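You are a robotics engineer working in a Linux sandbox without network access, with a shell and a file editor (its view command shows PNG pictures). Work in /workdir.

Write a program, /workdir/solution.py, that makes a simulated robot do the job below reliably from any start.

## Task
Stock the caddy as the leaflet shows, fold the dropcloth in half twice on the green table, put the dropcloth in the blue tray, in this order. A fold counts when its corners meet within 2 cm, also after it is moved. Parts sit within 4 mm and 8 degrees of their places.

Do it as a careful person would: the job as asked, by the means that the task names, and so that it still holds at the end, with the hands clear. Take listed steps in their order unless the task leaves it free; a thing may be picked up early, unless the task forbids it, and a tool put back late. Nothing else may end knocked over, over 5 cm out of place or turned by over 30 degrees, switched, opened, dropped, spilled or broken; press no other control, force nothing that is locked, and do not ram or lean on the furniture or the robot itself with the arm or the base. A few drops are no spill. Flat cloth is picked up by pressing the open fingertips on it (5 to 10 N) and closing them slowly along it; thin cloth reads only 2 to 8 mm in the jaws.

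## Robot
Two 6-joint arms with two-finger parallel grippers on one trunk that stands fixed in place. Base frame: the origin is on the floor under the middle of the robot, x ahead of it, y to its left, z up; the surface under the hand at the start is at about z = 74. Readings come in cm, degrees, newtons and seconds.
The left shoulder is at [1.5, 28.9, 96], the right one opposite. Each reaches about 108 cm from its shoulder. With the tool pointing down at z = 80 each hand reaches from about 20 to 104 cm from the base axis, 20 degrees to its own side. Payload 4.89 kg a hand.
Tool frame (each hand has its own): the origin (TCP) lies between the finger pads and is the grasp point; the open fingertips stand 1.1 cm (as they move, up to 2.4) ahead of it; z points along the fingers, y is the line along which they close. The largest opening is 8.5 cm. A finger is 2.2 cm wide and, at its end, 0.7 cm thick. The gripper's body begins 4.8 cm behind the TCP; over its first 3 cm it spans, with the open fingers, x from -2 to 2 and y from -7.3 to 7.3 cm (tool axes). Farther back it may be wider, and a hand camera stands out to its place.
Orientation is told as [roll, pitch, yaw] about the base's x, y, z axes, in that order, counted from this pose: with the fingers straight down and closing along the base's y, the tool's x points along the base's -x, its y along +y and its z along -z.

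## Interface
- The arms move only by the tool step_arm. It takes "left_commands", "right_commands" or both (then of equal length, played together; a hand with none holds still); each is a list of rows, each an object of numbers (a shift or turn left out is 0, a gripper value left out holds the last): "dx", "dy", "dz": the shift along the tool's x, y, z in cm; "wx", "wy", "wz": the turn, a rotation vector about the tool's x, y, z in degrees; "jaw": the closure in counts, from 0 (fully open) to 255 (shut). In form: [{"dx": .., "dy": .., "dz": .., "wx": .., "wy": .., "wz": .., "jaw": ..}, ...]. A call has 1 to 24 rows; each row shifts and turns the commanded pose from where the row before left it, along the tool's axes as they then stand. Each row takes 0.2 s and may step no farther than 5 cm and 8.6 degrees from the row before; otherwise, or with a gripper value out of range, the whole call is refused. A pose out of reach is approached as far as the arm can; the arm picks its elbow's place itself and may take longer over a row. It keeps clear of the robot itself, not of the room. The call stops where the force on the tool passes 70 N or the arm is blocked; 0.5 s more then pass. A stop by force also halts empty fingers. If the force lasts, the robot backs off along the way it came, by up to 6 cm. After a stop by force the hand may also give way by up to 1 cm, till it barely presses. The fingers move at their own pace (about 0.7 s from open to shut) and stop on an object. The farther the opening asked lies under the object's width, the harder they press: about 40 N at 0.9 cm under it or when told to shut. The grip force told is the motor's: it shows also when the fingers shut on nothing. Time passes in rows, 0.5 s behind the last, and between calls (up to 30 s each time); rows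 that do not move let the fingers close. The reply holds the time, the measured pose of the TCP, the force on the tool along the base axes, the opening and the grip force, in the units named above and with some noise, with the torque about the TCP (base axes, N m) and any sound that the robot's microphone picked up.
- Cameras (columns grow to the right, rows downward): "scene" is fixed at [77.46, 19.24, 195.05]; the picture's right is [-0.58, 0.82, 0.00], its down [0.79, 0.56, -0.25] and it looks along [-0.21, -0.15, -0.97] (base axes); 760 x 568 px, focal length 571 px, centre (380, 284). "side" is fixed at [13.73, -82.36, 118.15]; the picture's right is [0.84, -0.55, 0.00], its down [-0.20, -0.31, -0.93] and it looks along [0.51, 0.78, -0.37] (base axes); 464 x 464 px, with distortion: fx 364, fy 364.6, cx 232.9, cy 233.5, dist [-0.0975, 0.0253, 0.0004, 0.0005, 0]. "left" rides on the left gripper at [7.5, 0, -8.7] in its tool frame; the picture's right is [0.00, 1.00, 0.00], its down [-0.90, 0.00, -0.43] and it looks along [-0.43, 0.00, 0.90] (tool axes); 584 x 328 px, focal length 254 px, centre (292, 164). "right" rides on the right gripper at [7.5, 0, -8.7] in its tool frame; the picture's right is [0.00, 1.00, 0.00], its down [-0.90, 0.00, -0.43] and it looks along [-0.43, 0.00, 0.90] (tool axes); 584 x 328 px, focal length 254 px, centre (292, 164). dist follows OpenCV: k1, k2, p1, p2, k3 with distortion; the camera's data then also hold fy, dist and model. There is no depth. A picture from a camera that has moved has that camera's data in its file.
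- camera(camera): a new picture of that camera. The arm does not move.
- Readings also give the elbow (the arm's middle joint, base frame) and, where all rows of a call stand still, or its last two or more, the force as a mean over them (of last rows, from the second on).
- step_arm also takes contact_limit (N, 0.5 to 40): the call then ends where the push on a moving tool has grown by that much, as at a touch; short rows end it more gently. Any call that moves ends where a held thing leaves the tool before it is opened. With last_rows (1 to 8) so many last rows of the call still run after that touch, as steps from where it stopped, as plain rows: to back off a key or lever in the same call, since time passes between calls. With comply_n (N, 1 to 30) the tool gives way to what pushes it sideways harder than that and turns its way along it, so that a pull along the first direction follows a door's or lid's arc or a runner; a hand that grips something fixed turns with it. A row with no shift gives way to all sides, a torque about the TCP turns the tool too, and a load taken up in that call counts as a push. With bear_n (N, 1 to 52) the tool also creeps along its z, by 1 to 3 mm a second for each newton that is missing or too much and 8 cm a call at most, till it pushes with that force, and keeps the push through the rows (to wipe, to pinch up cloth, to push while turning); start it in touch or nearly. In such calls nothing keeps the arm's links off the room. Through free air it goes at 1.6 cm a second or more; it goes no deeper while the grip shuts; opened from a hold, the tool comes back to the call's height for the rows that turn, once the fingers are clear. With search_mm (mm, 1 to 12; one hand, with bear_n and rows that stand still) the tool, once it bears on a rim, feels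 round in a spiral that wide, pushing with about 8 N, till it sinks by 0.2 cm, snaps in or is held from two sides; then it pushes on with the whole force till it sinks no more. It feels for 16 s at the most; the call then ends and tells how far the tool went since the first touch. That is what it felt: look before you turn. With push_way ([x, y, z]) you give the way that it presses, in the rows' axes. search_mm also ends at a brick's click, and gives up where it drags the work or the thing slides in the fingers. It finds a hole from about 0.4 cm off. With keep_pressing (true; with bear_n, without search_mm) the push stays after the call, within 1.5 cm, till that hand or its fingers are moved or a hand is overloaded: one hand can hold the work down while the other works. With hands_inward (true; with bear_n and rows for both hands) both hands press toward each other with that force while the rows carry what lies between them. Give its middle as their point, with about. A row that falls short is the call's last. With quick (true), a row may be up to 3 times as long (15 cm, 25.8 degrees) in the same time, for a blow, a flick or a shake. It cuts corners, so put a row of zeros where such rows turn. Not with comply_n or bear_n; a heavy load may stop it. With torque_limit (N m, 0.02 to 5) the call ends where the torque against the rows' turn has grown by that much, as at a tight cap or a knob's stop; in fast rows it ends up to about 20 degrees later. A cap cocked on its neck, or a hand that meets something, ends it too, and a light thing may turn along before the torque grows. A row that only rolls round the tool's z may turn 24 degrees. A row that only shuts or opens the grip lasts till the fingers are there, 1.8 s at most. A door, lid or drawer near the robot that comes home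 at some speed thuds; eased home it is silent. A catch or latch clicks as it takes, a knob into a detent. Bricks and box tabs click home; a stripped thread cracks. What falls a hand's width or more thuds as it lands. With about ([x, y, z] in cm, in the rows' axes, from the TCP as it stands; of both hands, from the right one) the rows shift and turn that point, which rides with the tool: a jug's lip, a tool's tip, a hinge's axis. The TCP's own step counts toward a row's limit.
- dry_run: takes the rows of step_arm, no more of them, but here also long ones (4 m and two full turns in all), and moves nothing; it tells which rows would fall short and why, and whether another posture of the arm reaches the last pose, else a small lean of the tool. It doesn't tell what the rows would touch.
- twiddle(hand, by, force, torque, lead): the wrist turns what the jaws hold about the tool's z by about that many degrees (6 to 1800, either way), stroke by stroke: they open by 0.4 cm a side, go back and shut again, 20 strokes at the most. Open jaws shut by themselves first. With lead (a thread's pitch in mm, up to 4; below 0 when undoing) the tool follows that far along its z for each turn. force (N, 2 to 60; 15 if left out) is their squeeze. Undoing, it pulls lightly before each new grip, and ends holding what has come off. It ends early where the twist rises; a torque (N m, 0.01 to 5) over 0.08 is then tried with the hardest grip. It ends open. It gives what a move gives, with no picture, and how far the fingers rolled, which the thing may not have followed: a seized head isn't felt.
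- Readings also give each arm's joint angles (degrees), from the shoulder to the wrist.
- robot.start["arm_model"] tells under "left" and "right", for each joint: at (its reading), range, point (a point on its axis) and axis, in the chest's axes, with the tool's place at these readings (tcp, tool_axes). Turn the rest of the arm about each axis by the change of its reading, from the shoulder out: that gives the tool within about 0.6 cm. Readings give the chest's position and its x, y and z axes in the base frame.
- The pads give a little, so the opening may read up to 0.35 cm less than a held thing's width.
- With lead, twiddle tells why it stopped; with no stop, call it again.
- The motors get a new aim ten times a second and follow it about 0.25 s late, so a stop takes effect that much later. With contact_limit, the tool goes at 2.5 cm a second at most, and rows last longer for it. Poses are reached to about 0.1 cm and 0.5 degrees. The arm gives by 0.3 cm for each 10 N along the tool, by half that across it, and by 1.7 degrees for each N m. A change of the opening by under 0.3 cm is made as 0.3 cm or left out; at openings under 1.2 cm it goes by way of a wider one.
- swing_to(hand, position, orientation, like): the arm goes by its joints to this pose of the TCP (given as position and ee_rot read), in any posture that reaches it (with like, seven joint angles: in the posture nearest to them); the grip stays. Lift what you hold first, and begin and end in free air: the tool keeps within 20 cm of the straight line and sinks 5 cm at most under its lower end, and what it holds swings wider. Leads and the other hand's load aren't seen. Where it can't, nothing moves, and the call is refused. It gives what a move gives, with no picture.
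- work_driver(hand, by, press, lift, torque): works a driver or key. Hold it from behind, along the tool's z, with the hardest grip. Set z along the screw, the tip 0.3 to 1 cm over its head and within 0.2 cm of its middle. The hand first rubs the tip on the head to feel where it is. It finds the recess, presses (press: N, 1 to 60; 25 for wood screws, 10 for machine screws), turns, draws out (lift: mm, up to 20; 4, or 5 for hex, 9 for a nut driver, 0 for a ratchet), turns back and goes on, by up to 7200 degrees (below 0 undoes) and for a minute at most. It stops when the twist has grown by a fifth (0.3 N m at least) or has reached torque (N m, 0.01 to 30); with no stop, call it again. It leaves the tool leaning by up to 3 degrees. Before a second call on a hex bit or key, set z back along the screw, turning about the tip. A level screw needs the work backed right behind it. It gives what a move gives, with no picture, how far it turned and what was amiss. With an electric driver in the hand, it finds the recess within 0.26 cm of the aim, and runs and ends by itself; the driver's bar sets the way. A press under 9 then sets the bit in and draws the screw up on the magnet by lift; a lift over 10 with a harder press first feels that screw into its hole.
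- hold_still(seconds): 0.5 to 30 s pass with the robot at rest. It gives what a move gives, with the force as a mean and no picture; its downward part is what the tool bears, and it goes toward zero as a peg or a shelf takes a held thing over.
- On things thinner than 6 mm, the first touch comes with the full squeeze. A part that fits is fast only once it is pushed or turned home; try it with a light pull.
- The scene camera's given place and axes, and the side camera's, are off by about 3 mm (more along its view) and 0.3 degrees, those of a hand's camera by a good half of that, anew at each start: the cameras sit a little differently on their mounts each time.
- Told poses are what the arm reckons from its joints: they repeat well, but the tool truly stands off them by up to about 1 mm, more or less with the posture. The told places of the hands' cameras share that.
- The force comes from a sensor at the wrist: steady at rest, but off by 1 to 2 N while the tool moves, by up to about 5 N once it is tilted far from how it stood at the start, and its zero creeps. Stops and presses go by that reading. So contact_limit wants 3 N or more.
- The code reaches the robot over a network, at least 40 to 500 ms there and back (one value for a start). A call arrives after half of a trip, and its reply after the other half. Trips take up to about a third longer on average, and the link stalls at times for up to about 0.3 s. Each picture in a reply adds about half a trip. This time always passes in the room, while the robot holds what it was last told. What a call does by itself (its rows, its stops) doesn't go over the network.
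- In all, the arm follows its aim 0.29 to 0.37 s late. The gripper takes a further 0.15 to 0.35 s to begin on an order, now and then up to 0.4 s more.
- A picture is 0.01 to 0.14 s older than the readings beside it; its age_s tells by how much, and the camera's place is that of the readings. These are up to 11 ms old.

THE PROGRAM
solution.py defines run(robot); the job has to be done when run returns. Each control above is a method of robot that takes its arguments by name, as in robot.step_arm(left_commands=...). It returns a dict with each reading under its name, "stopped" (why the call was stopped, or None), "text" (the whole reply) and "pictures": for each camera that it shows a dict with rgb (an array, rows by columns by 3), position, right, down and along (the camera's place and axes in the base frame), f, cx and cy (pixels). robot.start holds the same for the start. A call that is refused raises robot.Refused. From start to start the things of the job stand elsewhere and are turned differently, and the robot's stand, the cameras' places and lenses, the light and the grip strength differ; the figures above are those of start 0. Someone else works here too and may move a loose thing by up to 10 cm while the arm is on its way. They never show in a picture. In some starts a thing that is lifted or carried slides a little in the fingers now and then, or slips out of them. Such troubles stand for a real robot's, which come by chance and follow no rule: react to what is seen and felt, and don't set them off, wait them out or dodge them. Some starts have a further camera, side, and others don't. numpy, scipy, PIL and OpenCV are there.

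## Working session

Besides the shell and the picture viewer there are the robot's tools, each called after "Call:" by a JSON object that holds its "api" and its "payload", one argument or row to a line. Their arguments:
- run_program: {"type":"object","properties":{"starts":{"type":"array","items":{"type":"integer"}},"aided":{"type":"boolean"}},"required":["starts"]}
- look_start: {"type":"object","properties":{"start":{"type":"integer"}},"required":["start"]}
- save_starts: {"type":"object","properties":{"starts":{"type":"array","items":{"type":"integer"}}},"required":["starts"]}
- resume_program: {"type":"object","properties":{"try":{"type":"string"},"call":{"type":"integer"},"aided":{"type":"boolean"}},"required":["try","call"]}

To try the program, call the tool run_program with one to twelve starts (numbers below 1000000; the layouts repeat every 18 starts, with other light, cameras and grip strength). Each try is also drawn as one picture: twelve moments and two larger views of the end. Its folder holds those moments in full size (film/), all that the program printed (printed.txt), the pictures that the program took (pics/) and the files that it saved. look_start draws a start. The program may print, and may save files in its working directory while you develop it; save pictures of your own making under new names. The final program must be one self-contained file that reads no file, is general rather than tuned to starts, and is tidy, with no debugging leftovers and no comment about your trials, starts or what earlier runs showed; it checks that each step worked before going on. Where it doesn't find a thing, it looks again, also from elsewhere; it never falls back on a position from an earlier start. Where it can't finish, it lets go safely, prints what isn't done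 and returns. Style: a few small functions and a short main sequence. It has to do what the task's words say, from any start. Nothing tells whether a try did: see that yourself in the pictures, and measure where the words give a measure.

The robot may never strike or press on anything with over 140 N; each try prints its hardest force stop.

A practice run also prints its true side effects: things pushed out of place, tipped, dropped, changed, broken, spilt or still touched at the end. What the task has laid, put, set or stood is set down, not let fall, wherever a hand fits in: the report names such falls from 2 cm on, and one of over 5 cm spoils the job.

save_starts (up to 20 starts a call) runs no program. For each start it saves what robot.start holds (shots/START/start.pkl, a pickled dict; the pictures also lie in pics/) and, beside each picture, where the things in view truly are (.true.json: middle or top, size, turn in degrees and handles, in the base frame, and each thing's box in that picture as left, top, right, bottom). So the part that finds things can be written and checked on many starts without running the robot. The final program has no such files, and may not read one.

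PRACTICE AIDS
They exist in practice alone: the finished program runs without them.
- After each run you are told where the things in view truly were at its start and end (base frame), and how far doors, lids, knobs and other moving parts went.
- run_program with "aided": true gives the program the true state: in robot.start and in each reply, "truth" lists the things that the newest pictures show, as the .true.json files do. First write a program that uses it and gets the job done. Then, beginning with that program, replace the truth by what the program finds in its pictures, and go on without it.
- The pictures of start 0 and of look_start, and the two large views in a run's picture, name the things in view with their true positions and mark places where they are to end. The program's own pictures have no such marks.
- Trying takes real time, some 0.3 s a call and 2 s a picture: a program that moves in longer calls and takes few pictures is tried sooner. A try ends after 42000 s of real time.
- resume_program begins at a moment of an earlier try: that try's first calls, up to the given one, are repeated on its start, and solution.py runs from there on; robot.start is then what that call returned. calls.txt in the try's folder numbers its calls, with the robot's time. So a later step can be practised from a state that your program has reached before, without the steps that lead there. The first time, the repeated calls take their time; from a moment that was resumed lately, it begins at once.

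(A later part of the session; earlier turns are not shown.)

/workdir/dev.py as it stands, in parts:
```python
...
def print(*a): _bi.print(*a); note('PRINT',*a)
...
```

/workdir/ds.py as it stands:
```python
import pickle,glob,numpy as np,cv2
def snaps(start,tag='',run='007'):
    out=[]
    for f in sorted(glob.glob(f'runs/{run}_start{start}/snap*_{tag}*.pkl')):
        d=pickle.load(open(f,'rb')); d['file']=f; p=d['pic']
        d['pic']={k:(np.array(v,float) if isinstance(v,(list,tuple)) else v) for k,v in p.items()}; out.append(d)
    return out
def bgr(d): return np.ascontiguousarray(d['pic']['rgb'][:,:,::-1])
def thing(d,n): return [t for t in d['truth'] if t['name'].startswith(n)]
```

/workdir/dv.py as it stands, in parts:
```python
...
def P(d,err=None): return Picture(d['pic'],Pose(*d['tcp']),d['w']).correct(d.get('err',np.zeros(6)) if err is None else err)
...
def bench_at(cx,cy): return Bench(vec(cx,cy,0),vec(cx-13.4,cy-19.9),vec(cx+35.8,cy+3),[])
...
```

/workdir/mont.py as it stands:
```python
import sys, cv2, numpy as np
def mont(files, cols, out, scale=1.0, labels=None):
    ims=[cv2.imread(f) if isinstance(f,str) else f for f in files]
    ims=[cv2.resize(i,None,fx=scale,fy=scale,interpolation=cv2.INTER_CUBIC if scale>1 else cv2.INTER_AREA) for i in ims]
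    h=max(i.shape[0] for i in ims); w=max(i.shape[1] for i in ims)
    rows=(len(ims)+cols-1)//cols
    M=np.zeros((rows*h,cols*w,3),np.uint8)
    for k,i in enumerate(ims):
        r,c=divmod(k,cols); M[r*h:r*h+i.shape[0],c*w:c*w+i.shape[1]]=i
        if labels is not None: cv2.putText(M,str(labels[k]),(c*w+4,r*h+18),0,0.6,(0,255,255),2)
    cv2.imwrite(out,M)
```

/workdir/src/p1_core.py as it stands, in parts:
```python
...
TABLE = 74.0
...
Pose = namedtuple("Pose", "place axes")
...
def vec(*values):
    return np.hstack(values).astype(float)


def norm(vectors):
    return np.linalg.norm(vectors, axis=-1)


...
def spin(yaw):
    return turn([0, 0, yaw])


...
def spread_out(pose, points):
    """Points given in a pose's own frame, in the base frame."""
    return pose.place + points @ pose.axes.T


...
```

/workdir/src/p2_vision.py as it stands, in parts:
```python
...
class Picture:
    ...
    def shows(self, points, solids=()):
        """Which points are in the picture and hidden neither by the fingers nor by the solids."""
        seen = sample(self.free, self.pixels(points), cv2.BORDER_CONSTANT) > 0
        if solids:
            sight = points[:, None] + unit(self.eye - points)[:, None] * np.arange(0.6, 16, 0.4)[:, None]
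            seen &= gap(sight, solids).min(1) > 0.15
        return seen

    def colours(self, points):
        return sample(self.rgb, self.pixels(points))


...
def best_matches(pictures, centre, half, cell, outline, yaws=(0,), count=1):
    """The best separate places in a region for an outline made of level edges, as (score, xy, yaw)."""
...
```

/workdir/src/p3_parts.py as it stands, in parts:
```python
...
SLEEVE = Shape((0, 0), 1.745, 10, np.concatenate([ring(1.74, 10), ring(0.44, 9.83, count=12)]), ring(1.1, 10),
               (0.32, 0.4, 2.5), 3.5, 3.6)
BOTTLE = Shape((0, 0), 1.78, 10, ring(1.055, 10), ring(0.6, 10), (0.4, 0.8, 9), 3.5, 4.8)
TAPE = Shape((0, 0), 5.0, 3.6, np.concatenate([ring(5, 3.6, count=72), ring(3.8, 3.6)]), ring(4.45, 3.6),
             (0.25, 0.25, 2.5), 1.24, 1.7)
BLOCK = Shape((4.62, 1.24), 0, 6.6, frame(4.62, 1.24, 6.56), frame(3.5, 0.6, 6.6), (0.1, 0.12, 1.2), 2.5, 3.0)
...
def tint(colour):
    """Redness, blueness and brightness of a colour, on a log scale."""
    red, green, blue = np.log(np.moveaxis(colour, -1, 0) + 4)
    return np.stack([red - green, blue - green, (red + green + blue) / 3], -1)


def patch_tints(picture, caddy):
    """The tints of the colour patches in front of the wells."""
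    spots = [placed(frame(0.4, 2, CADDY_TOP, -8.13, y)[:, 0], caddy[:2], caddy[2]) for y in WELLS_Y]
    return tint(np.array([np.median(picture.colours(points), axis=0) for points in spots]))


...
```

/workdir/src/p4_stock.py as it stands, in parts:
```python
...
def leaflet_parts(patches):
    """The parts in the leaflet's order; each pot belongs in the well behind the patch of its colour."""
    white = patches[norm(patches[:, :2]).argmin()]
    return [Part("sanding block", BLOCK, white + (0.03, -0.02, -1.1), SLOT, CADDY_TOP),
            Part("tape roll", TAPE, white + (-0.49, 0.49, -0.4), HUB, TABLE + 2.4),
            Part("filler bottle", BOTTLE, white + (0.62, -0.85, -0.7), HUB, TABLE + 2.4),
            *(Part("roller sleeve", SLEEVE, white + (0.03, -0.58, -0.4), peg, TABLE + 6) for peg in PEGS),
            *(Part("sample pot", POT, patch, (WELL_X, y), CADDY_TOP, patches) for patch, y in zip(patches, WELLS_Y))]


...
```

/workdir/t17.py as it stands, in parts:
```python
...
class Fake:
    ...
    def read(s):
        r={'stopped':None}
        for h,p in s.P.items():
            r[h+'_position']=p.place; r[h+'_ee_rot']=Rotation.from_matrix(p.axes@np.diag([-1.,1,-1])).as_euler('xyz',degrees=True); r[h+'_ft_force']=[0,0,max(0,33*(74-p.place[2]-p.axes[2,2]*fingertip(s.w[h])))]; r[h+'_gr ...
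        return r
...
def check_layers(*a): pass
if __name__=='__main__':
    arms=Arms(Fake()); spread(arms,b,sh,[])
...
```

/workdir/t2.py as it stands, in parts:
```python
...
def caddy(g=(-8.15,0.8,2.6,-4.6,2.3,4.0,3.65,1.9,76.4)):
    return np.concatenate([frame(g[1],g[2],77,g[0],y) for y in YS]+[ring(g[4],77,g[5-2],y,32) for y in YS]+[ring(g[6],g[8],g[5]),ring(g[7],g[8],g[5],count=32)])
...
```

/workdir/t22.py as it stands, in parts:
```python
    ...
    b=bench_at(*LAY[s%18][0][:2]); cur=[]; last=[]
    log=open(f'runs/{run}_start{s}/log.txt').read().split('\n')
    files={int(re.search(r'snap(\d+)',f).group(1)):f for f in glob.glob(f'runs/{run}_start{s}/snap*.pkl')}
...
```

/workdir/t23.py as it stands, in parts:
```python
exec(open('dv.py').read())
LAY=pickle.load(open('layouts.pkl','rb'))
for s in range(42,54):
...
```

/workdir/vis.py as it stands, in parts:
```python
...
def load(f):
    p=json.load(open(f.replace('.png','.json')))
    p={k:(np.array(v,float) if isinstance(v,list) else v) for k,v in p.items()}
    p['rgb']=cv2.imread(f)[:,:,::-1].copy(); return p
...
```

```bash
cd /workdir; for s in 60 64; do echo == $s; sed -n '1,/STOCKED/p' runs/015_start$s/log.txt | grep -v "survey_views\|study_bench\|^caddy" | cut -c1-200 | head -14; done; echo == 56; sed -n '1,/STOCKED/p' runs/015_start56/log.txt | tail -150 | grep -v "survey_views\|^caddy\|snap" | cut -c1-230 | tail -32
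```

```text
== 60
V 6 {'force': 8, 'w': 5.5, 'w1': 5, 'tail1': 1.2, 'tilt': 45, 'land': 2.6, 'w2': 5.5, 'tail2': 1.4, 'force2': 8, 'w3': 6.5, 'tail3': 1.4, 'force3': 10}
  > run l 8 [44.97, 44.96, 107.99] [-0.2, -0.2, 0.0] F [0.1, -0.8, -0.1] w 8.52 0.0 t 3.3 12 
calibrated [ 53.94 -33.13  -0.01  -0.09   0.15  -0.4   -0.36  -0.03   0.16] 0.92
bench [ 53.94 -33.13  -0.01] [-13.4 -19.9] [35.92  3.  ]
found sanding block ()
found tape roll ((1.70 [ 80.78 -24.13]))
found filler bottle ((1.46 [ 86.   -41.43]))
found roller sleeve ((1.61 [ 69.08 -48.61]) (1.68 [ 67.65 -39.09]))
found roller sleeve ((1.61 [ 69.08 -48.61]) (1.68 [ 67.65 -39.09]))
found sample pot ((1.65 [ 78.97 -34.38]))
found sample pot ((1.68 [78.35 -3.25]))
found sample pot ((1.64 [ 68.1 -28.7]))
found sample pot ((1.57 [ 81.17 -13.48]) (0.69 [60.32  4.89]) (0.68 [ 86.51 -41.67]))
PRINT sanding block: it was not found
== 64
V 10 {'force': 8, 'w': 5.5, 'w1': 5.5, 'tail1': 1.2, 'tilt': 45, 'land': 2.6, 'w2': 5.5, 'tail2': 1.4, 'force2': 8, 'w3': 6.5, 'tail3': 1.4, 'force3': 10}
  > run l 9 [45.01, 44.97, 108.05] [-0.3, -0.1, 0.0] F [0.6, -1.0, 0.3] w 8.53 0.1 t 2.8 10 
calibrated [ 53.96 -37.94  -0.01  -0.18  -0.01  -0.12  -0.12  -0.08   0.09] 0.93
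bench [ 53.96 -37.94  -0.01] [-13.4 -19.9] [35.92  3.  ]
found sanding block ()
found tape roll ()
found filler bottle ((1.03 [ 81.47 -26.41]) (0.94 [ 70.69 -42.47]) (0.73 [ 83.61 -37.61]))
found roller sleeve ((0.70 [ 83.08 -36.42]) (0.50 [ 69.49 -15.82]) (0.62 [ 85.08 -41.17]))
found roller sleeve ((0.70 [ 83.08 -36.42]) (0.50 [ 69.49 -15.82]) (0.62 [ 85.08 -41.17]))
found sample pot ((1.59 [ 83.52 -36.05]))
found sample pot ((1.71 [68.62 -9.96]))
found sample pot ((1.45 [ 71.1  -48.66]))
found sample pot ((1.73 [ 67.66 -24.22]) (0.82 [59.39  5.55]) (0.56 [ 86.53 -38.83]))
PRINT sanding block: it was not found
== 56
  > locate_part r 1 [54.48, -8.86, 91.69] [0.0, 0.0, 0.1] F [-0.2, -0.6, 0.8] w 5.83 0.2 t 425.1 1504 
found sample pot ((1.87 [55.15 -8.85]))
grasp sample pot 2.98 [55.15 -8.85 79.84] [ 0.  0. -1.] -0.00 [0.  0.  0.4]
  > pick_up r 1 [55.09, -8.8, 89.92] [0.0, 0.0, 0.1] F [-0.3, -0.4, 0.3] w 5.83 0.1 t 426.8 1510 
  > pick_up r 24 [55.12, -8.82, 79.82] [0.0, 0.0, 0.1] F [-0.6, -0.3, 0.0] w 5.83 0.1 t 432.6 1526 
before closing [ 0.01 -0.02  0.  ] 0.88
  > pick_up r 1 [55.11, -8.83, 79.82] [0.0, -0.1, 0.1] F [-0.7, -0.3, 0.1] w 4.44 19.1 t 434.4 1534 
  > pick_up r 8 [55.07, -8.86, 93.82] [0.0, 0.0, 0.1] F [-0.2, -0.3, -1.6] w 4.44 18.9 t 437.0 1544 
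  unreachable ((r ([ 29.5  -32.49  93.84] [ 29.5  -32.49  80.74])))
  unreachable ((r ([ 29.5  -32.49  93.84] [ 29.5  -32.49  80.74])))
  unreachable ((r ([ 29.5  -32.49  93.84] [ 29.5  -32.49  80.74])))
  unreachable ((r ([ 29.5  -32.49  93.84] [ 29.5  -32.49  80.74])))
  unreachable ((r ([ 29.5  -32.49  93.84] [ 29.5  -32.49  80.74])))
  unreachable ((r ([ 29.5  -32.49  93.84] [ 29.5  -32.49  80.74])))
  unreachable ((r ([ 29.5  -32.49  93.84] [ 29.5  -32.49  80.74])))
  unreachable ((r ([ 29.5  -32.49  93.84] [ 29.5  -32.49  80.74])))
  unreachable ((r ([ 29.5  -32.49  93.84] [ 29.5  -32.49  80.74])))
  unreachable ((r ([ 29.5  -32.49  93.84] [ 29.5  -32.49  80.74])))
  unreachable ((r ([ 29.5  -32.49  93.84] [ 29.5  -32.49  80.74])))
  unreachable ((r ([ 29.5  -32.49  93.84] [ 29.5  -32.49  80.74])))
  > set_aside r 7 [55.07, -8.85, 82.27] [0.1, -0.1, 0.1] F [-0.5, -1.3, -0.9] w 4.44 19.0 t 441.7 1567 
  > set_aside r 10 [55.09, -8.85, 79.8] [0.0, -0.1, 0.1] F [-0.2, -0.2, 0.0] w 4.44 19.1 t 444.9 1579 stopped in row 10 (right hand): the force on the tool changed by as much as was asked; the commanded pose now 
  > let_go r 1 [55.09, -8.85, 79.8] [0.0, -0.1, 0.1] F [-0.3, -0.3, 0.3] w 5.37 0.1 t 446.3 1584 
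  > let_go r 7 [55.05, -8.84, 92.53] [0.1, -0.1, 0.1] F [-0.6, -0.2, -0.5] w 5.37 0.0 t 448.8 1590 
EXC stock Traceback (most recent call last):
  File "solution.py", line 1625, in guarded
    r=f(*a); return True if r is None else r
  File "solution.py", line 932, in stock_caddy
    raise Unfinished(f"the {part.name} is not in the caddy")
<run_path>.Unfinished: the sample pot is not in the caddy

STOCKED (True True True True True True True True False)
```

```bash
cd /workdir; cat > t26.py <<'E'
exec(open('dv.py').read())
ims=[]
for s in (60,64):
    S=snaps(s,'survey',run='015')[:5]
    ims+=[bgr(S[i]) for i in (0,3,4)]
    print([(t['name'],t.get('centre'),t.get('yaw')) for d in S[3:5] for t in thing(d,'sanding')],[np.round(d['pic']['position'],1) for d in S])
mont(ims,3,'v/a.png',1.0)
E
python3 t26.py; sed -n '1,/STOCKED/p' runs/015_start64/log.txt | grep -v "survey_views\|study_bench\|^caddy" | cut -c1-200 | grep -n "PRINT\|found sanding\|found tape\|found roller" | head -40; for s in 20 2; do ls -d runs/*_start$s; done; grep -h "insert\|PRINT" runs/007_start20/log.txt 2>/dev/null | head -3
```

```text
[('sanding block', [77.9, -47.1, 77.3], -83.0), ('sanding block', [77.9, -47.1, 77.3], -83.0)] [array([ 55.5, -29. , 112. ]), array([ 57.5,  -8.2, 114. ]), array([ 71.4, -11.2, 113.9]), array([ 71.5, -29. , 113.9]), array([ 75.5, -42. , 109. ])]
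[('sanding block', [78.7, -55.6, 77.3], -99.0), ('sanding block', [78.7, -55.6, 77.3], -99.0)] [array([ 55.9, -33.5, 112. ]), array([ 57.9, -12.5, 113.9]), array([ 72. , -15.6, 113.9]), array([ 71.9, -33.5, 114. ]), array([ 75.9, -46.6, 109. ])]
5:found sanding block ()
6:found tape roll ()
8:found roller sleeve ((0.70 [ 83.08 -36.42]) (0.50 [ 69.49 -15.82]) (0.62 [ 85.08 -41.17]))
9:found roller sleeve ((0.70 [ 83.08 -36.42]) (0.50 [ 69.49 -15.82]) (0.62 [ 85.08 -41.17]))
14:PRINT sanding block: it was not found
15:found sanding block ()
16:found tape roll ()
18:found roller sleeve ((0.59 [ 43.01 -23.95]) (0.68 [ 50.83 -25.49]) (0.63 [ 82.35 -37.78]))
19:found roller sleeve ((0.59 [ 43.01 -23.95]) (0.68 [ 50.83 -25.49]) (0.63 [ 82.35 -37.78]))
24:PRINT sanding block: it was not found
25:found sanding block ()
26:found tape roll ()
28:found roller sleeve ((0.73 [ 50.82 -25.6 ]) (0.63 [ 90.84 -33.86]) (0.57 [ 43.06 -23.98]))
29:found roller sleeve ((0.73 [ 50.82 -25.6 ]) (0.63 [ 90.84 -33.86]) (0.57 [ 43.06 -23.98]))
34:PRINT sanding block: it was not found
35:found sanding block ()
36:found tape roll ()
38:found roller sleeve ((0.70 [ 51.17 -25.27]))
39:found roller sleeve ((0.70 [ 51.17 -25.27]))
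44:PRINT sanding block: it was not found
45:found sanding block ()
46:found tape roll ()
48:found roller sleeve ((0.69 [ 50.83 -25.55]) (0.59 [ 91.42 -47.08]))
49:found roller sleeve ((0.69 [ 50.83 -25.55]) (0.59 [ 91.42 -47.08]))
54:PRINT sanding block: it was not found
55:found sanding block ()
56:found tape roll ()
58:found roller sleeve ((0.75 [ 42.11 -27.32]) (0.70 [ 50.86 -25.65]) (0.55 [ 42.98 -24.41]))
59:found roller sleeve ((0.75 [ 42.11 -27.32]) (0.70 [ 50.86 -25.65]) (0.55 [ 42.98 -24.41]))
64:PRINT sanding block: it was not found
65:found sanding block ()
66:found tape roll ()
68:found roller sleeve ((0.68 [ 50.83 -25.39]) (0.76 [58.92  3.44]))
69:found roller sleeve ((0.68 [ 50.83 -25.39]) (0.76 [58.92  3.44]))
74:PRINT sanding block: it was not found
75:found sanding block ()
76:found tape roll ()
78:found roller sleeve ((0.70 [ 50.83 -25.41]) (0.59 [ 90.84 -34.09]))
79:found roller sleeve ((0.70 [ 50.83 -25.41]) (0.59 [ 90.84 -34.09]))
runs/007_start20
runs/012_start20
insert r cmd [ 36.31 -32.96  80.9 ] at [36.31, -32.96, 80.9] [-0.2, 0.3, 0.0] F [1.1, -0.2, 0.5] w 2.49 19.0 t 37.1 126 stopped in row 11 (right hand): the force on the tool changed by as much as was asked; the
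insert r cmd [ 38.08 -27.43  80.95] at [38.08, -27.43, 80.95] [0.3, -0.2, 0.2] F [-0.5, -0.5, -0.5] w 1.23 20.9 t 56.7 202 stopped in row 5 (right hand): the force on the tool changed by as much as was asked; the 
insert r cmd [ 38.04 -22.99  82.34] at [38.04, -22.99, 82.34] [-0.2, 0.0, -0.1] F [0.1, 0.3, 0.4] w 3.51 15.4 t 81.0 305 stopped in row 9 (right hand): the force on the tool changed by as much as was asked; the ls: cannot access 'runs/*_start2': No such file or directory
```

View /workdir/v/a.png

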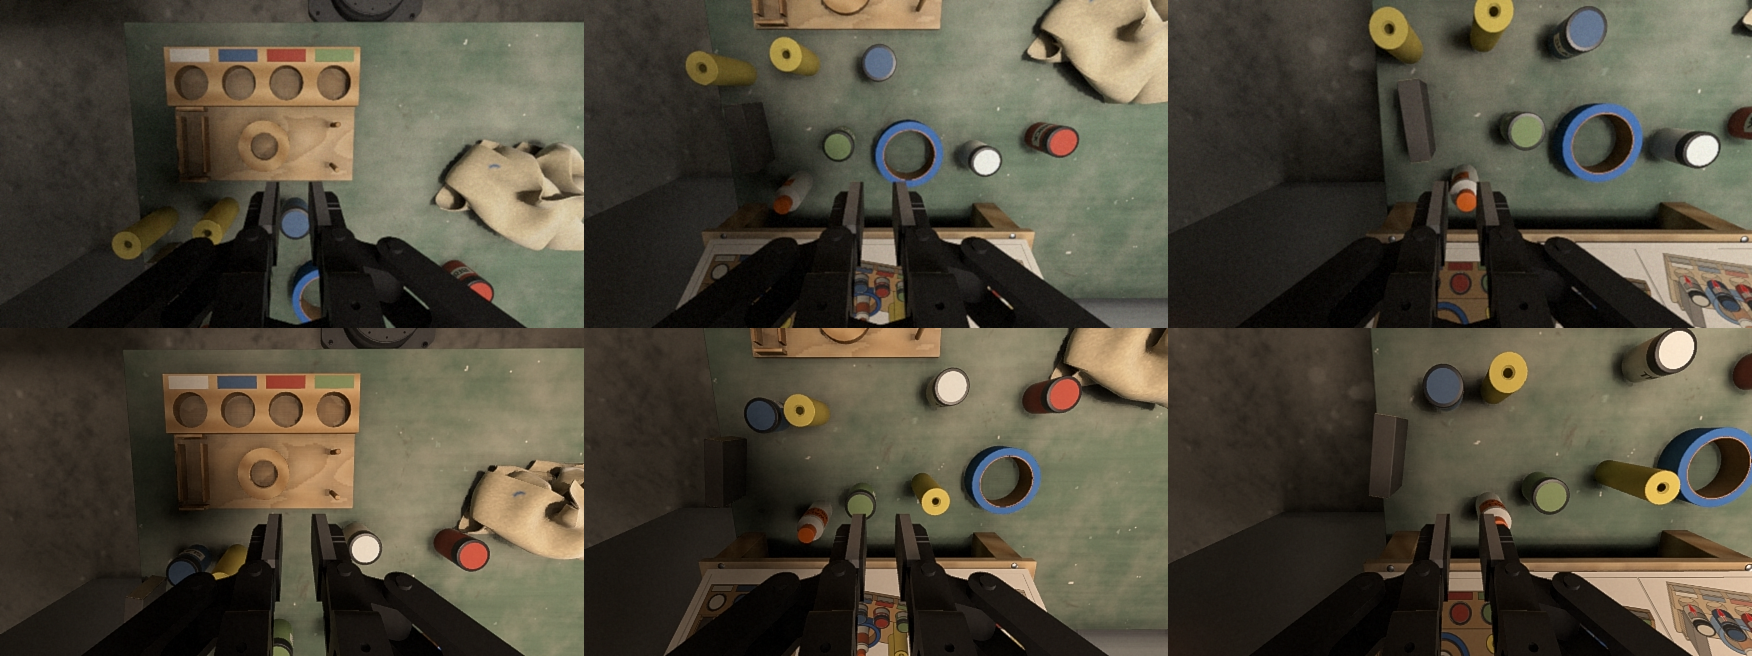

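```bash
cd /workdir; cat > t27.py <<'E'
exec(open('dv.py').read())
import re,collections
LAY=pickle.load(open('layouts.pkl','rb'))
SH={'sanding':BLOCK,'painter':TAPE,'wall':BOTTLE,'mini':SLEEVE}
R=collections.defaultdict(list)
for run,ss in (('014',range(42,54)),('015',range(54,66))):
  for s in ss:
    A=snaps(s,'study',run=run)[:4]+snaps(s,'survey',run=run)[:5]
    l=[l for l in open(f'runs/{run}_start{s}/log.txt') if l.startswith('calibrated')][0]; n=vec(*map(float,re.search(r'\[(.*)\]',l).group(1).split()))
    pics=[P(d,n[3:]) for d in A]; pt=patch_tints(pics[3],n[:3]); w=pt[3]
    out=[]
    for t in LAY[s%18][1]:
        sh=SH.get(t['name'].split()[0])
        if sh:
            pose=Pose(vec(*t['centre'][:2],TABLE),spin(t['yaw']+90)); sp=spread_out(pose,sh.spots[:,0])
            c=np.concatenate([p.colours(sp)[p.shows(sp)] for p in pics[4:]]); R[t['name'][:4]].append(tint(np.median(c,0))-w)
            if sh is BLOCK: out=[R['sand'][-1],np.median(c,0)]
    print(s,norm(pt[:,:2]).argmin(),pt[:,2].argmax(),w,pt[:,2],*out)
for k,v in R.items(): v=np.array(v); print(k,v.min(0),np.median(v,0),v.max(0))
E
python3 t27.py
```

```text
42 3 3 [ 0.07 -0.1   5.14] [5.   4.68 4.68 5.14] [ 0.04 -0.02 -1.07] [61.72 55.13 48.31]
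43 3 3 [-0.   -0.11  5.31] [5.22 4.9  4.89 5.31] [ 0.02 -0.02 -1.2 ] [60.15 59.18 51.48]
44 3 3 [ 0.05 -0.07  5.06] [4.92 4.6  4.6  5.06] [ 0.02 -0.03 -1.24] [45.44 42.04 37.41]
45 3 3 [ 0.07 -0.08  5.05] [4.92 4.6  4.61 5.05] [ 0.03 -0.02 -1.06] [56.   50.14 44.59]
46 3 3 [ 0.07 -0.16  5.11] [5.03 4.69 4.69 5.11] [ 0.04 -0.04 -1.16] [55.78 49.9  40.12]
47 3 3 [ 0.05 -0.06  5.21] [5.12 4.79 4.79 5.21] [ 0.03 -0.01 -0.99] [69.54 64.41 59.61]
48 3 3 [ 0.1  -0.12  5.07] [5.02 4.69 4.68 5.07] [ 0.04 -0.01 -0.85] [73.96 64.1  55.91]
49 3 3 [ 0.07 -0.13  5.12] [5.11 4.8  4.74 5.12] [ 0.03 -0.   -0.67] [91.42 82.37 72.02]
50 3 3 [ 0.05 -0.09  5.25] [5.12 4.8  4.81 5.25] [ 0.03 -0.01 -1.22] [57.65 52.5  46.95]
51 3 0 [ 0.1  -0.14  4.97] [5.01 4.7  4.61 4.97] [ 0.04 -0.01 -0.97] [58.95 51.07 43.41]
52 3 3 [ 0.07 -0.12  4.96] [4.87 4.54 4.52 4.96] [ 0.03 -0.02 -1.17] [45.49 40.66 34.56]
53 3 3 [ 0.06 -0.08  5.26] [5.18 4.85 4.85 5.26] [ 0.03 -0.02 -1.12] [65.73 59.21 53.11]
54 3 3 [ 0.06 -0.08  5.03] [4.91 4.57 4.58 5.03] [ 0.02 -0.03 -1.27] [42.98 39.31 34.79]
55 3 3 [ 0.06 -0.14  5.41] [5.3  4.98 4.98 5.41] [ 0.03 -0.04 -1.18] [73.66 66.99 55.71]
56 3 3 [ 0.05 -0.07  5.16] [4.99 4.67 4.66 5.16] [ 0.04 -0.02 -1.64] [33.06 29.75 26.8 ]
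57 3 3 [ 0.04 -0.08  5.12] [5.   4.67 4.67 5.12] [ 0.03 -0.03 -1.11] [55.71 51.56 45.78]
58 3 3 [ 0.05 -0.07  5.2 ] [5.06 4.73 4.73 5.2 ] [ 0.02 -0.03 -1.28] [50.   46.52 41.88]
59 3 3 [ 0.06 -0.09  5.18] [5.09 4.77 4.76 5.18] [ 0.04 -0.13 -0.99] [72.35 65.38 51.68]
60 3 3 [ 0.07 -0.08  5.03] [4.92 4.59 4.58 5.03] [ 0.02 -0.01 -1.11] [51.47 46.39 41.95]
61 3 3 [ 0.04 -0.07  4.96] [4.84 4.51 4.5  4.96] [ 0.03 -0.02 -1.18] [43.01 39.7  36.14]
62 3 3 [ 0.04 -0.12  5.02] [4.91 4.58 4.57 5.02] [ 0.04 -0.04 -1.26] [43.69 39.97 33.68]
63 3 3 [ 0.05 -0.06  5.09] [4.97 4.63 4.64 5.09] [ 0.03 -0.02 -1.11] [53.66 49.41 45.38]
64 2 3 [ 0.13 -0.16  4.9 ] [4.81 4.48 4.48 4.9 ] [ 0.05 -0.04 -1.16] [46.39 38.31 30.51]
65 3 3 [ 0.05 -0.09  5.15] [5.07 4.75 4.73 5.15] [ 0.03 -0.03 -0.87] [74.6  68.79 60.33]
mini [-0.05 -0.66 -0.65] [ 0.07 -0.6  -0.1 ] [ 0.11 -0.35  0.22]
pain [-0.52  0.46 -0.44] [-0.5   0.48 -0.3 ] [-0.44  0.51 -0.1 ]
wall [ 0.41 -1.46 -1.29] [ 0.72 -1.12 -0.98] [ 0.77 -0.3  -0.2 ]
sand [ 0.02 -0.13 -1.64] [ 0.03 -0.02 -1.11] [ 0.05 -0.   -0.67]
```

```bash
cd /workdir; sed -i 's/white = patches\[norm(patches\[:, :2\]).argmin()\]/white = patches[(patches[:, 2] - norm(patches[:, :2])).argmax()]/' src/p4_stock.py; grep "found sanding\|PRINT" runs/015_start60/log.txt | head -16 | cut -c1-150; cat > t28.py <<'E'
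exec(open('dv.py').read())
import re,collections
LAY=pickle.load(open('layouts.pkl','rb'))
def load(s,run):
    A=snaps(s,'study',run=run)[:4]+snaps(s,'survey',run=run)[:5]
    l=[l for l in open(f'runs/{run}_start{s}/log.txt') if l.startswith('calibrated')][0]; n=vec(*map(float,re.search(r'\[(.*)\]',l).group(1).split()))
    pics=[P(d,n[3:]) for d in A]; b=bench_at(*n[:2]); b.parts=leaflet_parts(patch_tints(pics[3],n[:3])); return pics,b
if __name__=='__main__':
 for run,ss in (('014',range(42,54)),('015',range(54,66))):
  for s in ss:
    pics,b=load(s,run); t=[t for t in LAY[s%18][1] if t['name'].startswith('sand')][0]
    low, high = b.corner - 1, vec(b.shelf[0] + 2, b.caddy[1] + 45); o=[]
    for ps in (pics,pics[4:]):
        M=best_matches(ps,(low+high)/2,(high-low)/2,0.2,BLOCK.top+(0,0,TABLE),range(-90,90,4),40)
        o+=[[(i,round(float(m[0]),2)) for i,m in enumerate(M) if norm(m[1]-t['centre'][:2])<1],round(M[0][0],2),round(M[13][0],2)]
    print(s,*o)
E
python3 t28.py
```

```text
found sanding block ()
PRINT sanding block: it was not found
found sanding block ((0.95 [ 42.2  -20.42]) (1.00 [ 42.49 -22.61]) (0.98 [41.98  0.09]))
PRINT sanding block: it was not found
found sanding block ((1.02 [ 42.5  -22.68]) (0.98 [ 41.92 -20.25]) (0.98 [41.96 -0.69]))
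found sanding block ()
PRINT sanding block: it is no longer where it was
found sanding block ((1.05 [ 42.51 -22.76]) (0.90 [ 42.19 -19.7 ]) (0.96 [41.97 -0.6 ]))
found sanding block ()
PRINT sanding block: it is no longer where it was
found sanding block ((1.04 [ 42.45 -22.74]) (0.95 [ 42.22 -20.24]) (0.91 [ 41.95 -18.73]))
found sanding block ()
PRINT sanding block: it is no longer where it was
found sanding block ((0.98 [ 41.97 -18.85]) (1.01 [ 42.52 -22.83]) (0.94 [ 42.23 -20.16]))
found sanding block ()
PRINT sanding block: it is no longer where it was
42 [(5, 0.54)] 0.68 0.49 [(6, 0.56)] 0.68 0.53
43 [(2, 0.59)] 0.62 0.49 [(9, 0.59)] 0.68 0.58
44 [(3, 0.62)] 0.71 0.47 [(3, 0.62)] 0.71 0.54
45 [(2, 0.6)] 0.66 0.45 [(3, 0.6)] 0.66 0.52
46 [(2, 0.59)] 0.68 0.49 [(4, 0.59)] 0.68 0.54
47 [(0, 0.58)] 0.58 0.41 [(15, 0.61)] 0.67 0.62
48 [(1, 0.57)] 0.64 0.43 [(4, 0.57)] 0.64 0.51
49 [(9, 0.49)] 0.6 0.43 [(35, 0.49)] 0.67 0.53
50 [(6, 0.51)] 0.62 0.48 [(13, 0.51)] 0.62 0.51
51 [(3, 0.56)] 0.63 0.42 [(15, 0.56)] 0.65 0.56
52 [(1, 0.63)] 0.67 0.44 [(2, 0.63)] 0.67 0.56
53 [(0, 0.56)] 0.56 0.42 [(5, 0.58)] 0.66 0.54
54 [(11, 0.48)] 0.62 0.44 [] 0.69 0.57
55 [(4, 0.58)] 0.65 0.52 [(6, 0.58)] 0.65 0.56
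56 [(0, 0.59)] 0.59 0.45 [(4, 0.62)] 0.64 0.59
57 [(6, 0.54)] 0.6 0.47 [(14, 0.54)] 0.64 0.54
58 [(0, 0.66)] 0.66 0.43 [(6, 0.62)] 0.66 0.59
59 [(4, 0.55)] 0.65 0.42 [(22, 0.55)] 0.66 0.61
60 [(13, 0.45)] 0.61 0.45 [(19, 0.46)] 0.61 0.52
61 [(8, 0.53)] 0.62 0.51 [(28, 0.53)] 0.68 0.58
62 [(2, 0.6)] 0.69 0.47 [(2, 0.6)] 0.69 0.54
63 [(6, 0.56)] 0.65 0.47 [(9, 0.56)] 0.65 0.54
64 [(0, 0.65)] 0.65 0.44 [(0, 0.65)] 0.65 0.52
65 [(1, 0.59)] 0.61 0.43 [(2, 0.64)] 0.68 0.53
```

```bash
cd /workdir; for s in 54 55 56 57 58 59 60 61 62 63 64 65; do grep -n "passes\|passed\|blocked\|70 N" runs/015_start$s/log.txt | cut -c1-210 | sed "s/^/$s: /" | head -4; done; grep -n "29\.[3-6].*-32\.[3-7]" runs/007_start20/log.txt | cut -c1-200 | head -5; grep -h "PRINT" runs/01[45]_*/log.txt | sort | uniq -c | sort -rn | cut -c1-200
```

```text
56: 460:  > nudge l 13 [48.24, 30.25, 76.57] [0.0, 0.0, -55.8] F [-0.6, -0.3, 0.0] w 1.25 29.7 t 522.5 2427 stopped in row 13 (left hand): the force on the tool passed its limit at 79 N (the readings are from after
56: 461:  > nudge r 13 [58.06, 14.39, 76.64] [0.1, -0.1, 124.5] F [-0.6, 0.2, 1.4] w 0.23 31.9 t 522.5 2427 stopped in row 13 (left hand): the force on the tool passed its limit at 79 N (the readings are from after
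58: 63:  > set_aside r 10 [51.34, -9.73, 81.05] [-6.1, -60.6, -1.1] F [-2.3, -1.4, -1.6] w 2.48 17.9 t 155.7 540 stopped in row 10 (right hand): the arm was blocked (forearm on something outside); the commanded pos
64: 500:  > sweep l 19 [82.47, 18.42, 83.42] [0.0, -0.1, -55.1] F [-0.2, -0.3, 1.1] w 0.27 32.9 t 569.8 4914 stopped in row 19 (right hand): the force on the tool passed its limit at 80 N (the readings are from aft
64: 501:  > sweep r 19 [81.44, -20.45, 82.76] [-0.8, 0.4, -63.9] F [-10.5, -2.7, 1.0] w 2.16 5.2 t 569.8 4914 stopped in row 19 (right hand): the force on the tool passed its limit at 80 N (the readings are from af
64: 502:PRINT opening the cloth: stopped in row 19 (right hand): the force on the tool passed its limit at 80 N (the readings are from after the stop); the commanded pose is now the measured one
101:carry r cmd [ 29.4  -32.6   83.64] at [29.48, -32.59, 83.73] [0.1, 0.0, -0.1] F [-0.1, -0.3, -0.9] w 4.44 15.7 t 193.9 705 
102:SHORT right [ 29.4  -32.6   80.44] [ 29.52 -32.62  82.02] : [[1.0, 0.0, 0.0], [0.0, 1.0, 0.0], [0.0, 0.0, 1.0]]
103:insert r cmd [ 29.52 -32.62  82.02] at [29.52, -32.62, 82.02] [0.1, 0.0, -0.1] F [0.4, 0.0, -0.9] w 4.44 16.2 t 197.0 715 
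105:search r cmd [ 29.49 -32.61  81.65] at [29.49, -32.61, 81.65] [0.1, 0.0, -0.1] F [0.0, -0.2, -0.7] w 4.44 15.8 t 209.7 746 
108:open r cmd [ 29.49 -32.61  81.65] at [29.49, -32.61, 81.66] [0.1, 0.0, -0.1] F [0.1, -0.2, 0.2] w 5.37 0.1 t 210.9 750 
     33 PRINT opening the cloth: there is no way to do it within reach
     10 PRINT sanding block: it was not found
      6 PRINT sample pot: it was not found
      4 PRINT sanding block: it is no longer where it was
      4 PRINT sample pot: stopped in row 7 (right hand): the held thing left the tool; the commanded pose is now the measured one
      2 PRINT sample pot: the fingers did not get hold of it
      2 PRINT opening the cloth: the lower half of the cloth does not lie flat
      1 PRINT tape roll: the fingers did not get hold of it
      1 PRINT sample pot: stopped in row 5 (right hand): the held thing left the tool; the commanded pose is now the measured one
      1 PRINT opening the cloth: there is no room to lay the cloth down
      1 PRINT opening the cloth: the cloth slipped out of the fingers
      1 PRINT opening the cloth: stopped in row 19 (right hand): the force on the tool passed its limit at 80 N (the readings are from after the stop); the commanded pose is now the measured one
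      1 PRINT filler bottle: stopped in row 7 (right hand): the held thing left the tool; the commanded pose is now the measured one
      1 PRINT filler bottle: it was not found
```

```bash
cd /workdir; sed -n '48,80p' runs/015_start58/log.txt | cut -c1-230; cat runs/015_start58/printed.txt | tail -20 | cut -c1-300; grep -h "^grasp" runs/01[45]_*/log.txt runs/009_*/log.txt | awk '{ if ($0 !~ /-1\.\] /) print }' | cut -c1-140 | head -30; grep -h "set_aside" runs/009_start22/log.txt | head -3 | cut -c1-200
```

```text
  > set_aside r 10 [64.14, -31.96, 82.73] [-0.2, 0.1, 0.2] F [0.1, 0.1, 1.0] w 3.45 16.2 t 103.7 356 stopped in row 10 (right hand): the force on the tool changed by as much as was asked; the commanded pose now 
  > let_go r 1 [64.14, -31.96, 82.72] [-0.2, 0.1, -0.3] F [0.2, 0.0, 0.3] w 4.35 0.0 t 105.3 363 
  > let_go r 5 [64.14, -32.05, 92.55] [-0.2, 0.0, -0.3] F [0.0, 0.0, -0.5] w 4.35 0.0 t 107.8 370 
  > locate_part r 3 [72.06, -36.31, 91.68] [0.4, 0.0, -0.3] F [-0.1, 0.7, 0.1] w 3.88 0.0 t 110.3 377 
  snap 13 locate_part r
found sanding block ((1.60 [ 72.56 -36.2 ]) (1.06 [ 73.25 -34.83]) (1.02 [ 72.24 -36.86]))
grasp sanding block 1.17 [ 70.2  -40.64  79.31] [ 0.49  0.72 -0.5 ] 63.96 [-1.76  0.    0.4 ]
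  > pick_up r 11 [67.21, -45.08, 92.82] [-7.2, -60.4, 64.0] F [-1.5, 0.2, -1.2] w 3.88 0.0 t 130.0 451 
  > pick_up r 24 [67.23, -44.95, 82.24] [-7.0, -60.3, 63.9] F [-1.2, -0.2, -1.1] w 3.88 0.1 t 136.2 468 
  > pick_up r 14 [70.15, -40.64, 79.3] [-7.0, -60.3, 63.9] F [-1.9, -0.1, -1.1] w 3.88 0.0 t 140.1 480 
  snap 14 pick_up r
before closing [-0.1  -0.03  0.  ] 0.66
  > pick_up r 1 [70.14, -40.64, 79.32] [-7.0, -60.3, 63.9] F [-2.2, 0.3, 1.7] w 2.48 18.2 t 142.5 488 
  > pick_up r 10 [68.32, -40.62, 93.33] [-7.0, -60.3, 63.9] F [-1.6, 0.0, -1.8] w 2.48 18.2 t 145.9 501 
  > set_aside r 18 [51.21, -9.75, 81.84] [-6.5, -60.3, -0.6] F [-2.3, -1.4, -1.2] w 2.48 18.0 t 151.4 524 
  > set_aside r 10 [51.34, -9.73, 81.05] [-6.1, -60.6, -1.1] F [-2.3, -1.4, -1.6] w 2.48 17.9 t 155.7 540 stopped in row 10 (right hand): the arm was blocked (forearm on something outside); the commanded pose is now 
  > let_go r 1 [51.34, -9.74, 81.05] [-6.1, -60.6, -1.1] F [-2.4, -1.5, -1.8] w 3.33 0.1 t 157.3 546 
  > let_go r 7 [46.14, -9.0, 92.47] [-6.2, -60.5, -1.0] F [-2.1, -1.0, -1.9] w 3.33 0.0 t 160.2 554 
  > locate_part r 8 [55.59, -10.06, 91.7] [-0.1, 0.1, -0.1] F [0.0, 0.3, 0.1] w 3.92 0.1 t 163.6 564 
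  snap 15 locate_part r
found sanding block ((1.67 [ 55.82 -10.71]) (1.07 [ 56.57 -10.82]))
grasp sanding block 1.72 [ 58.8  -11.11  80.02] [ 0.  0. -1.] -7.63 [0.  0.  0.4]
  > pick_up r 1 [58.79, -11.13, 90.28] [-0.1, 0.0, -7.6] F [0.1, 0.4, 0.2] w 3.92 0.0 t 166.8 573 
  > pick_up r 24 [58.74, -11.15, 79.96] [-0.1, 0.0, -7.6] F [0.4, 0.4, 0.0] w 3.92 0.0 t 173.1 589 
  snap 16 pick_up r
before closing [ 0.06 -0.01 -0.  ] 0.98
  > pick_up r 1 [58.73, -11.15, 79.96] [-0.1, 0.0, -7.6] F [0.3, 0.4, 0.4] w 2.52 18.3 t 176.1 600 
  > pick_up r 8 [58.8, -11.19, 93.96] [-0.1, 0.0, -7.6] F [0.7, 0.4, -0.2] w 2.52 18.6 t 179.1 612 
  > insert r 9 [37.39, -38.0, 93.96] [0.1, 0.2, -0.3] F [0.4, 0.4, -0.5] w 2.52 18.9 t 182.9 627 
  snap 17 measure_held r
held [-0.09 -0.01 -0.02] [ 0.    0.29 -0.03] 0.95
caddy [ 39.15 -28.    -0.17] 0.94
  > insert r 10 [45.75, -38.04, 83.65] [-0.1, -0.4, -0.3] F [0.3, 0.6, 0.4] w 2.48 18.9 t 187.2 644 
EXC fold1 the cloth could not be opened
grasp sample pot 1.20 [ 77.62 -35.43  79.8 ] [ 0.26  0.   -0.97] -0.00 [-1.39  0.    0.4 ]
grasp sanding block 1.17 [ 70.2  -40.64  79.31] [ 0.49  0.72 -0.5 ] 63.96 [-1.76  0.    0.4 ]
grasp sanding block 0.26 [ 70.42 -40.69  79.31] [ 0.27  0.83 -0.5 ] 64.12 [-1.21 -2.43  0.4 ]
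grasp sanding block 1.20 [ 70.22 -40.33  79.6 ] [ 0.42  0.58 -0.7 ] 64.05 [-1.23  0.    0.4 ]
  > set_aside r 8 [63.93, -31.93, 85.25] [0.2, -0.2, 0.2] F [0.0, 0.3, -0.1] w 3.43 25.3 t 175.3 512 
  > set_aside r 10 [64.02, -31.93, 82.79] [0.2, -0.1, 0.2] F [-0.2, 0.7, 1.0] w 3.43 25.6 t 178.5 525 stopped in row 10 (right hand): the force on the tool changed by as much as was asked; the command
  > set_aside r 18 [51.16, -9.66, 82.12] [-7.4, -45.1, 0.4] F [1.1, -0.4, 0.1] w 2.49 32.2 t 225.3 674 
```

```bash
cd /workdir; python3 - <<'E'
import pickle,numpy as np
d=pickle.load(open('shots/0/start.pkl','rb'))
m=d['arm_model']
for h in m:
    print(h, type(m[h]))
    if isinstance(m[h],dict):
        for k,v in m[h].items(): print('  ',k,v if not isinstance(v,list) or not isinstance(v[0],dict) else '\n'+'\n'.join('     '+str(x) for x in v))
print([k for k in d])
E
```

```text
left <class 'dict'>
   at [18.91, 12.97, 0.0, 97.44, 110.46, 90.03, 18.88]
   range [[-170.0, 170.0], [-95.0, 112.0], [0.0, 0.0], [2.0, 164.0], [-66.0, 273.0], [-170.0, 170.0], [-175.0, 175.0]]
   point [[6.0, 42.0, 0.0], [1.53, 28.94, 0.0], [1.53, 28.94, 0.0], [14.8, 38.25, 41.42], [49.55, 26.34, 27.75], [45.44, 14.33, 27.75], [54.91, 11.09, 17.76]]
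   axis [[0.0, 0.0, -1.0], [0.3241, 0.946, 0.0], [0.0, 0.0, 0.0], [0.3241, 0.946, 0.0], [-0.3241, -0.946, 0.0], [0.946, -0.3241, 0.001], [-0.0011, -0.0002, 1.0]]
   slides [False, False, False, False, False, False, False]
   tcp [54.92, 11.09, 3.55]
   tool_axes [[-1.0, 0.0005, -0.0011], [0.0005, 1.0, 0.0002], [0.0011, 0.0002, -1.0]]
right <class 'dict'>
   at [3.06, 4.69, 0.0, 98.13, 102.8, 90.04, 3.05]
   range [[-170.0, 170.0], [-95.0, 112.0], [0.0, 0.0], [2.0, 164.0], [-66.0, 273.0], [-170.0, 170.0], [-175.0, 175.0]]
   point [[6.0, -42.0, 0.0], [5.26, -28.22, 0.0], [5.26, -28.22, 0.0], [9.43, -41.12, 42.36], [47.6, -39.08, 33.66], [46.92, -26.4, 33.66], [56.91, -25.87, 23.66]]
   axis [[0.0, 0.0, 1.0], [-0.0533, 0.9986, 0.0], [0.0, 0.0, 0.0], [-0.0533, 0.9986, 0.0], [0.0533, -0.9986, 0.0], [-0.9986, -0.0533, 0.0004], [-0.0004, -0.0006, -1.0]]
   slides [False, False, False, False, False, False, False]
   tcp [56.9, -25.88, 9.45]
   tool_axes [[-1.0, -0.0001, 0.0004], [-0.0001, 1.0, -0.0006], [-0.0004, -0.0006, -1.0]]
['stopped', 'text', 'time_s', 'left_position', 'left_ee_rot', 'left_ft_force', 'left_moment', 'left_grip_width', 'left_grip_force', 'left_joint angles', 'left_elbow', 'right_position', 'right_ee_rot', 'right_ft_force', 'right_moment', 'right_grip_width', 'right_grip_force', 'right_joint angles', 'right_elbow', 'chest position', 'chest axes', 'pictures', 'arm_model']
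```

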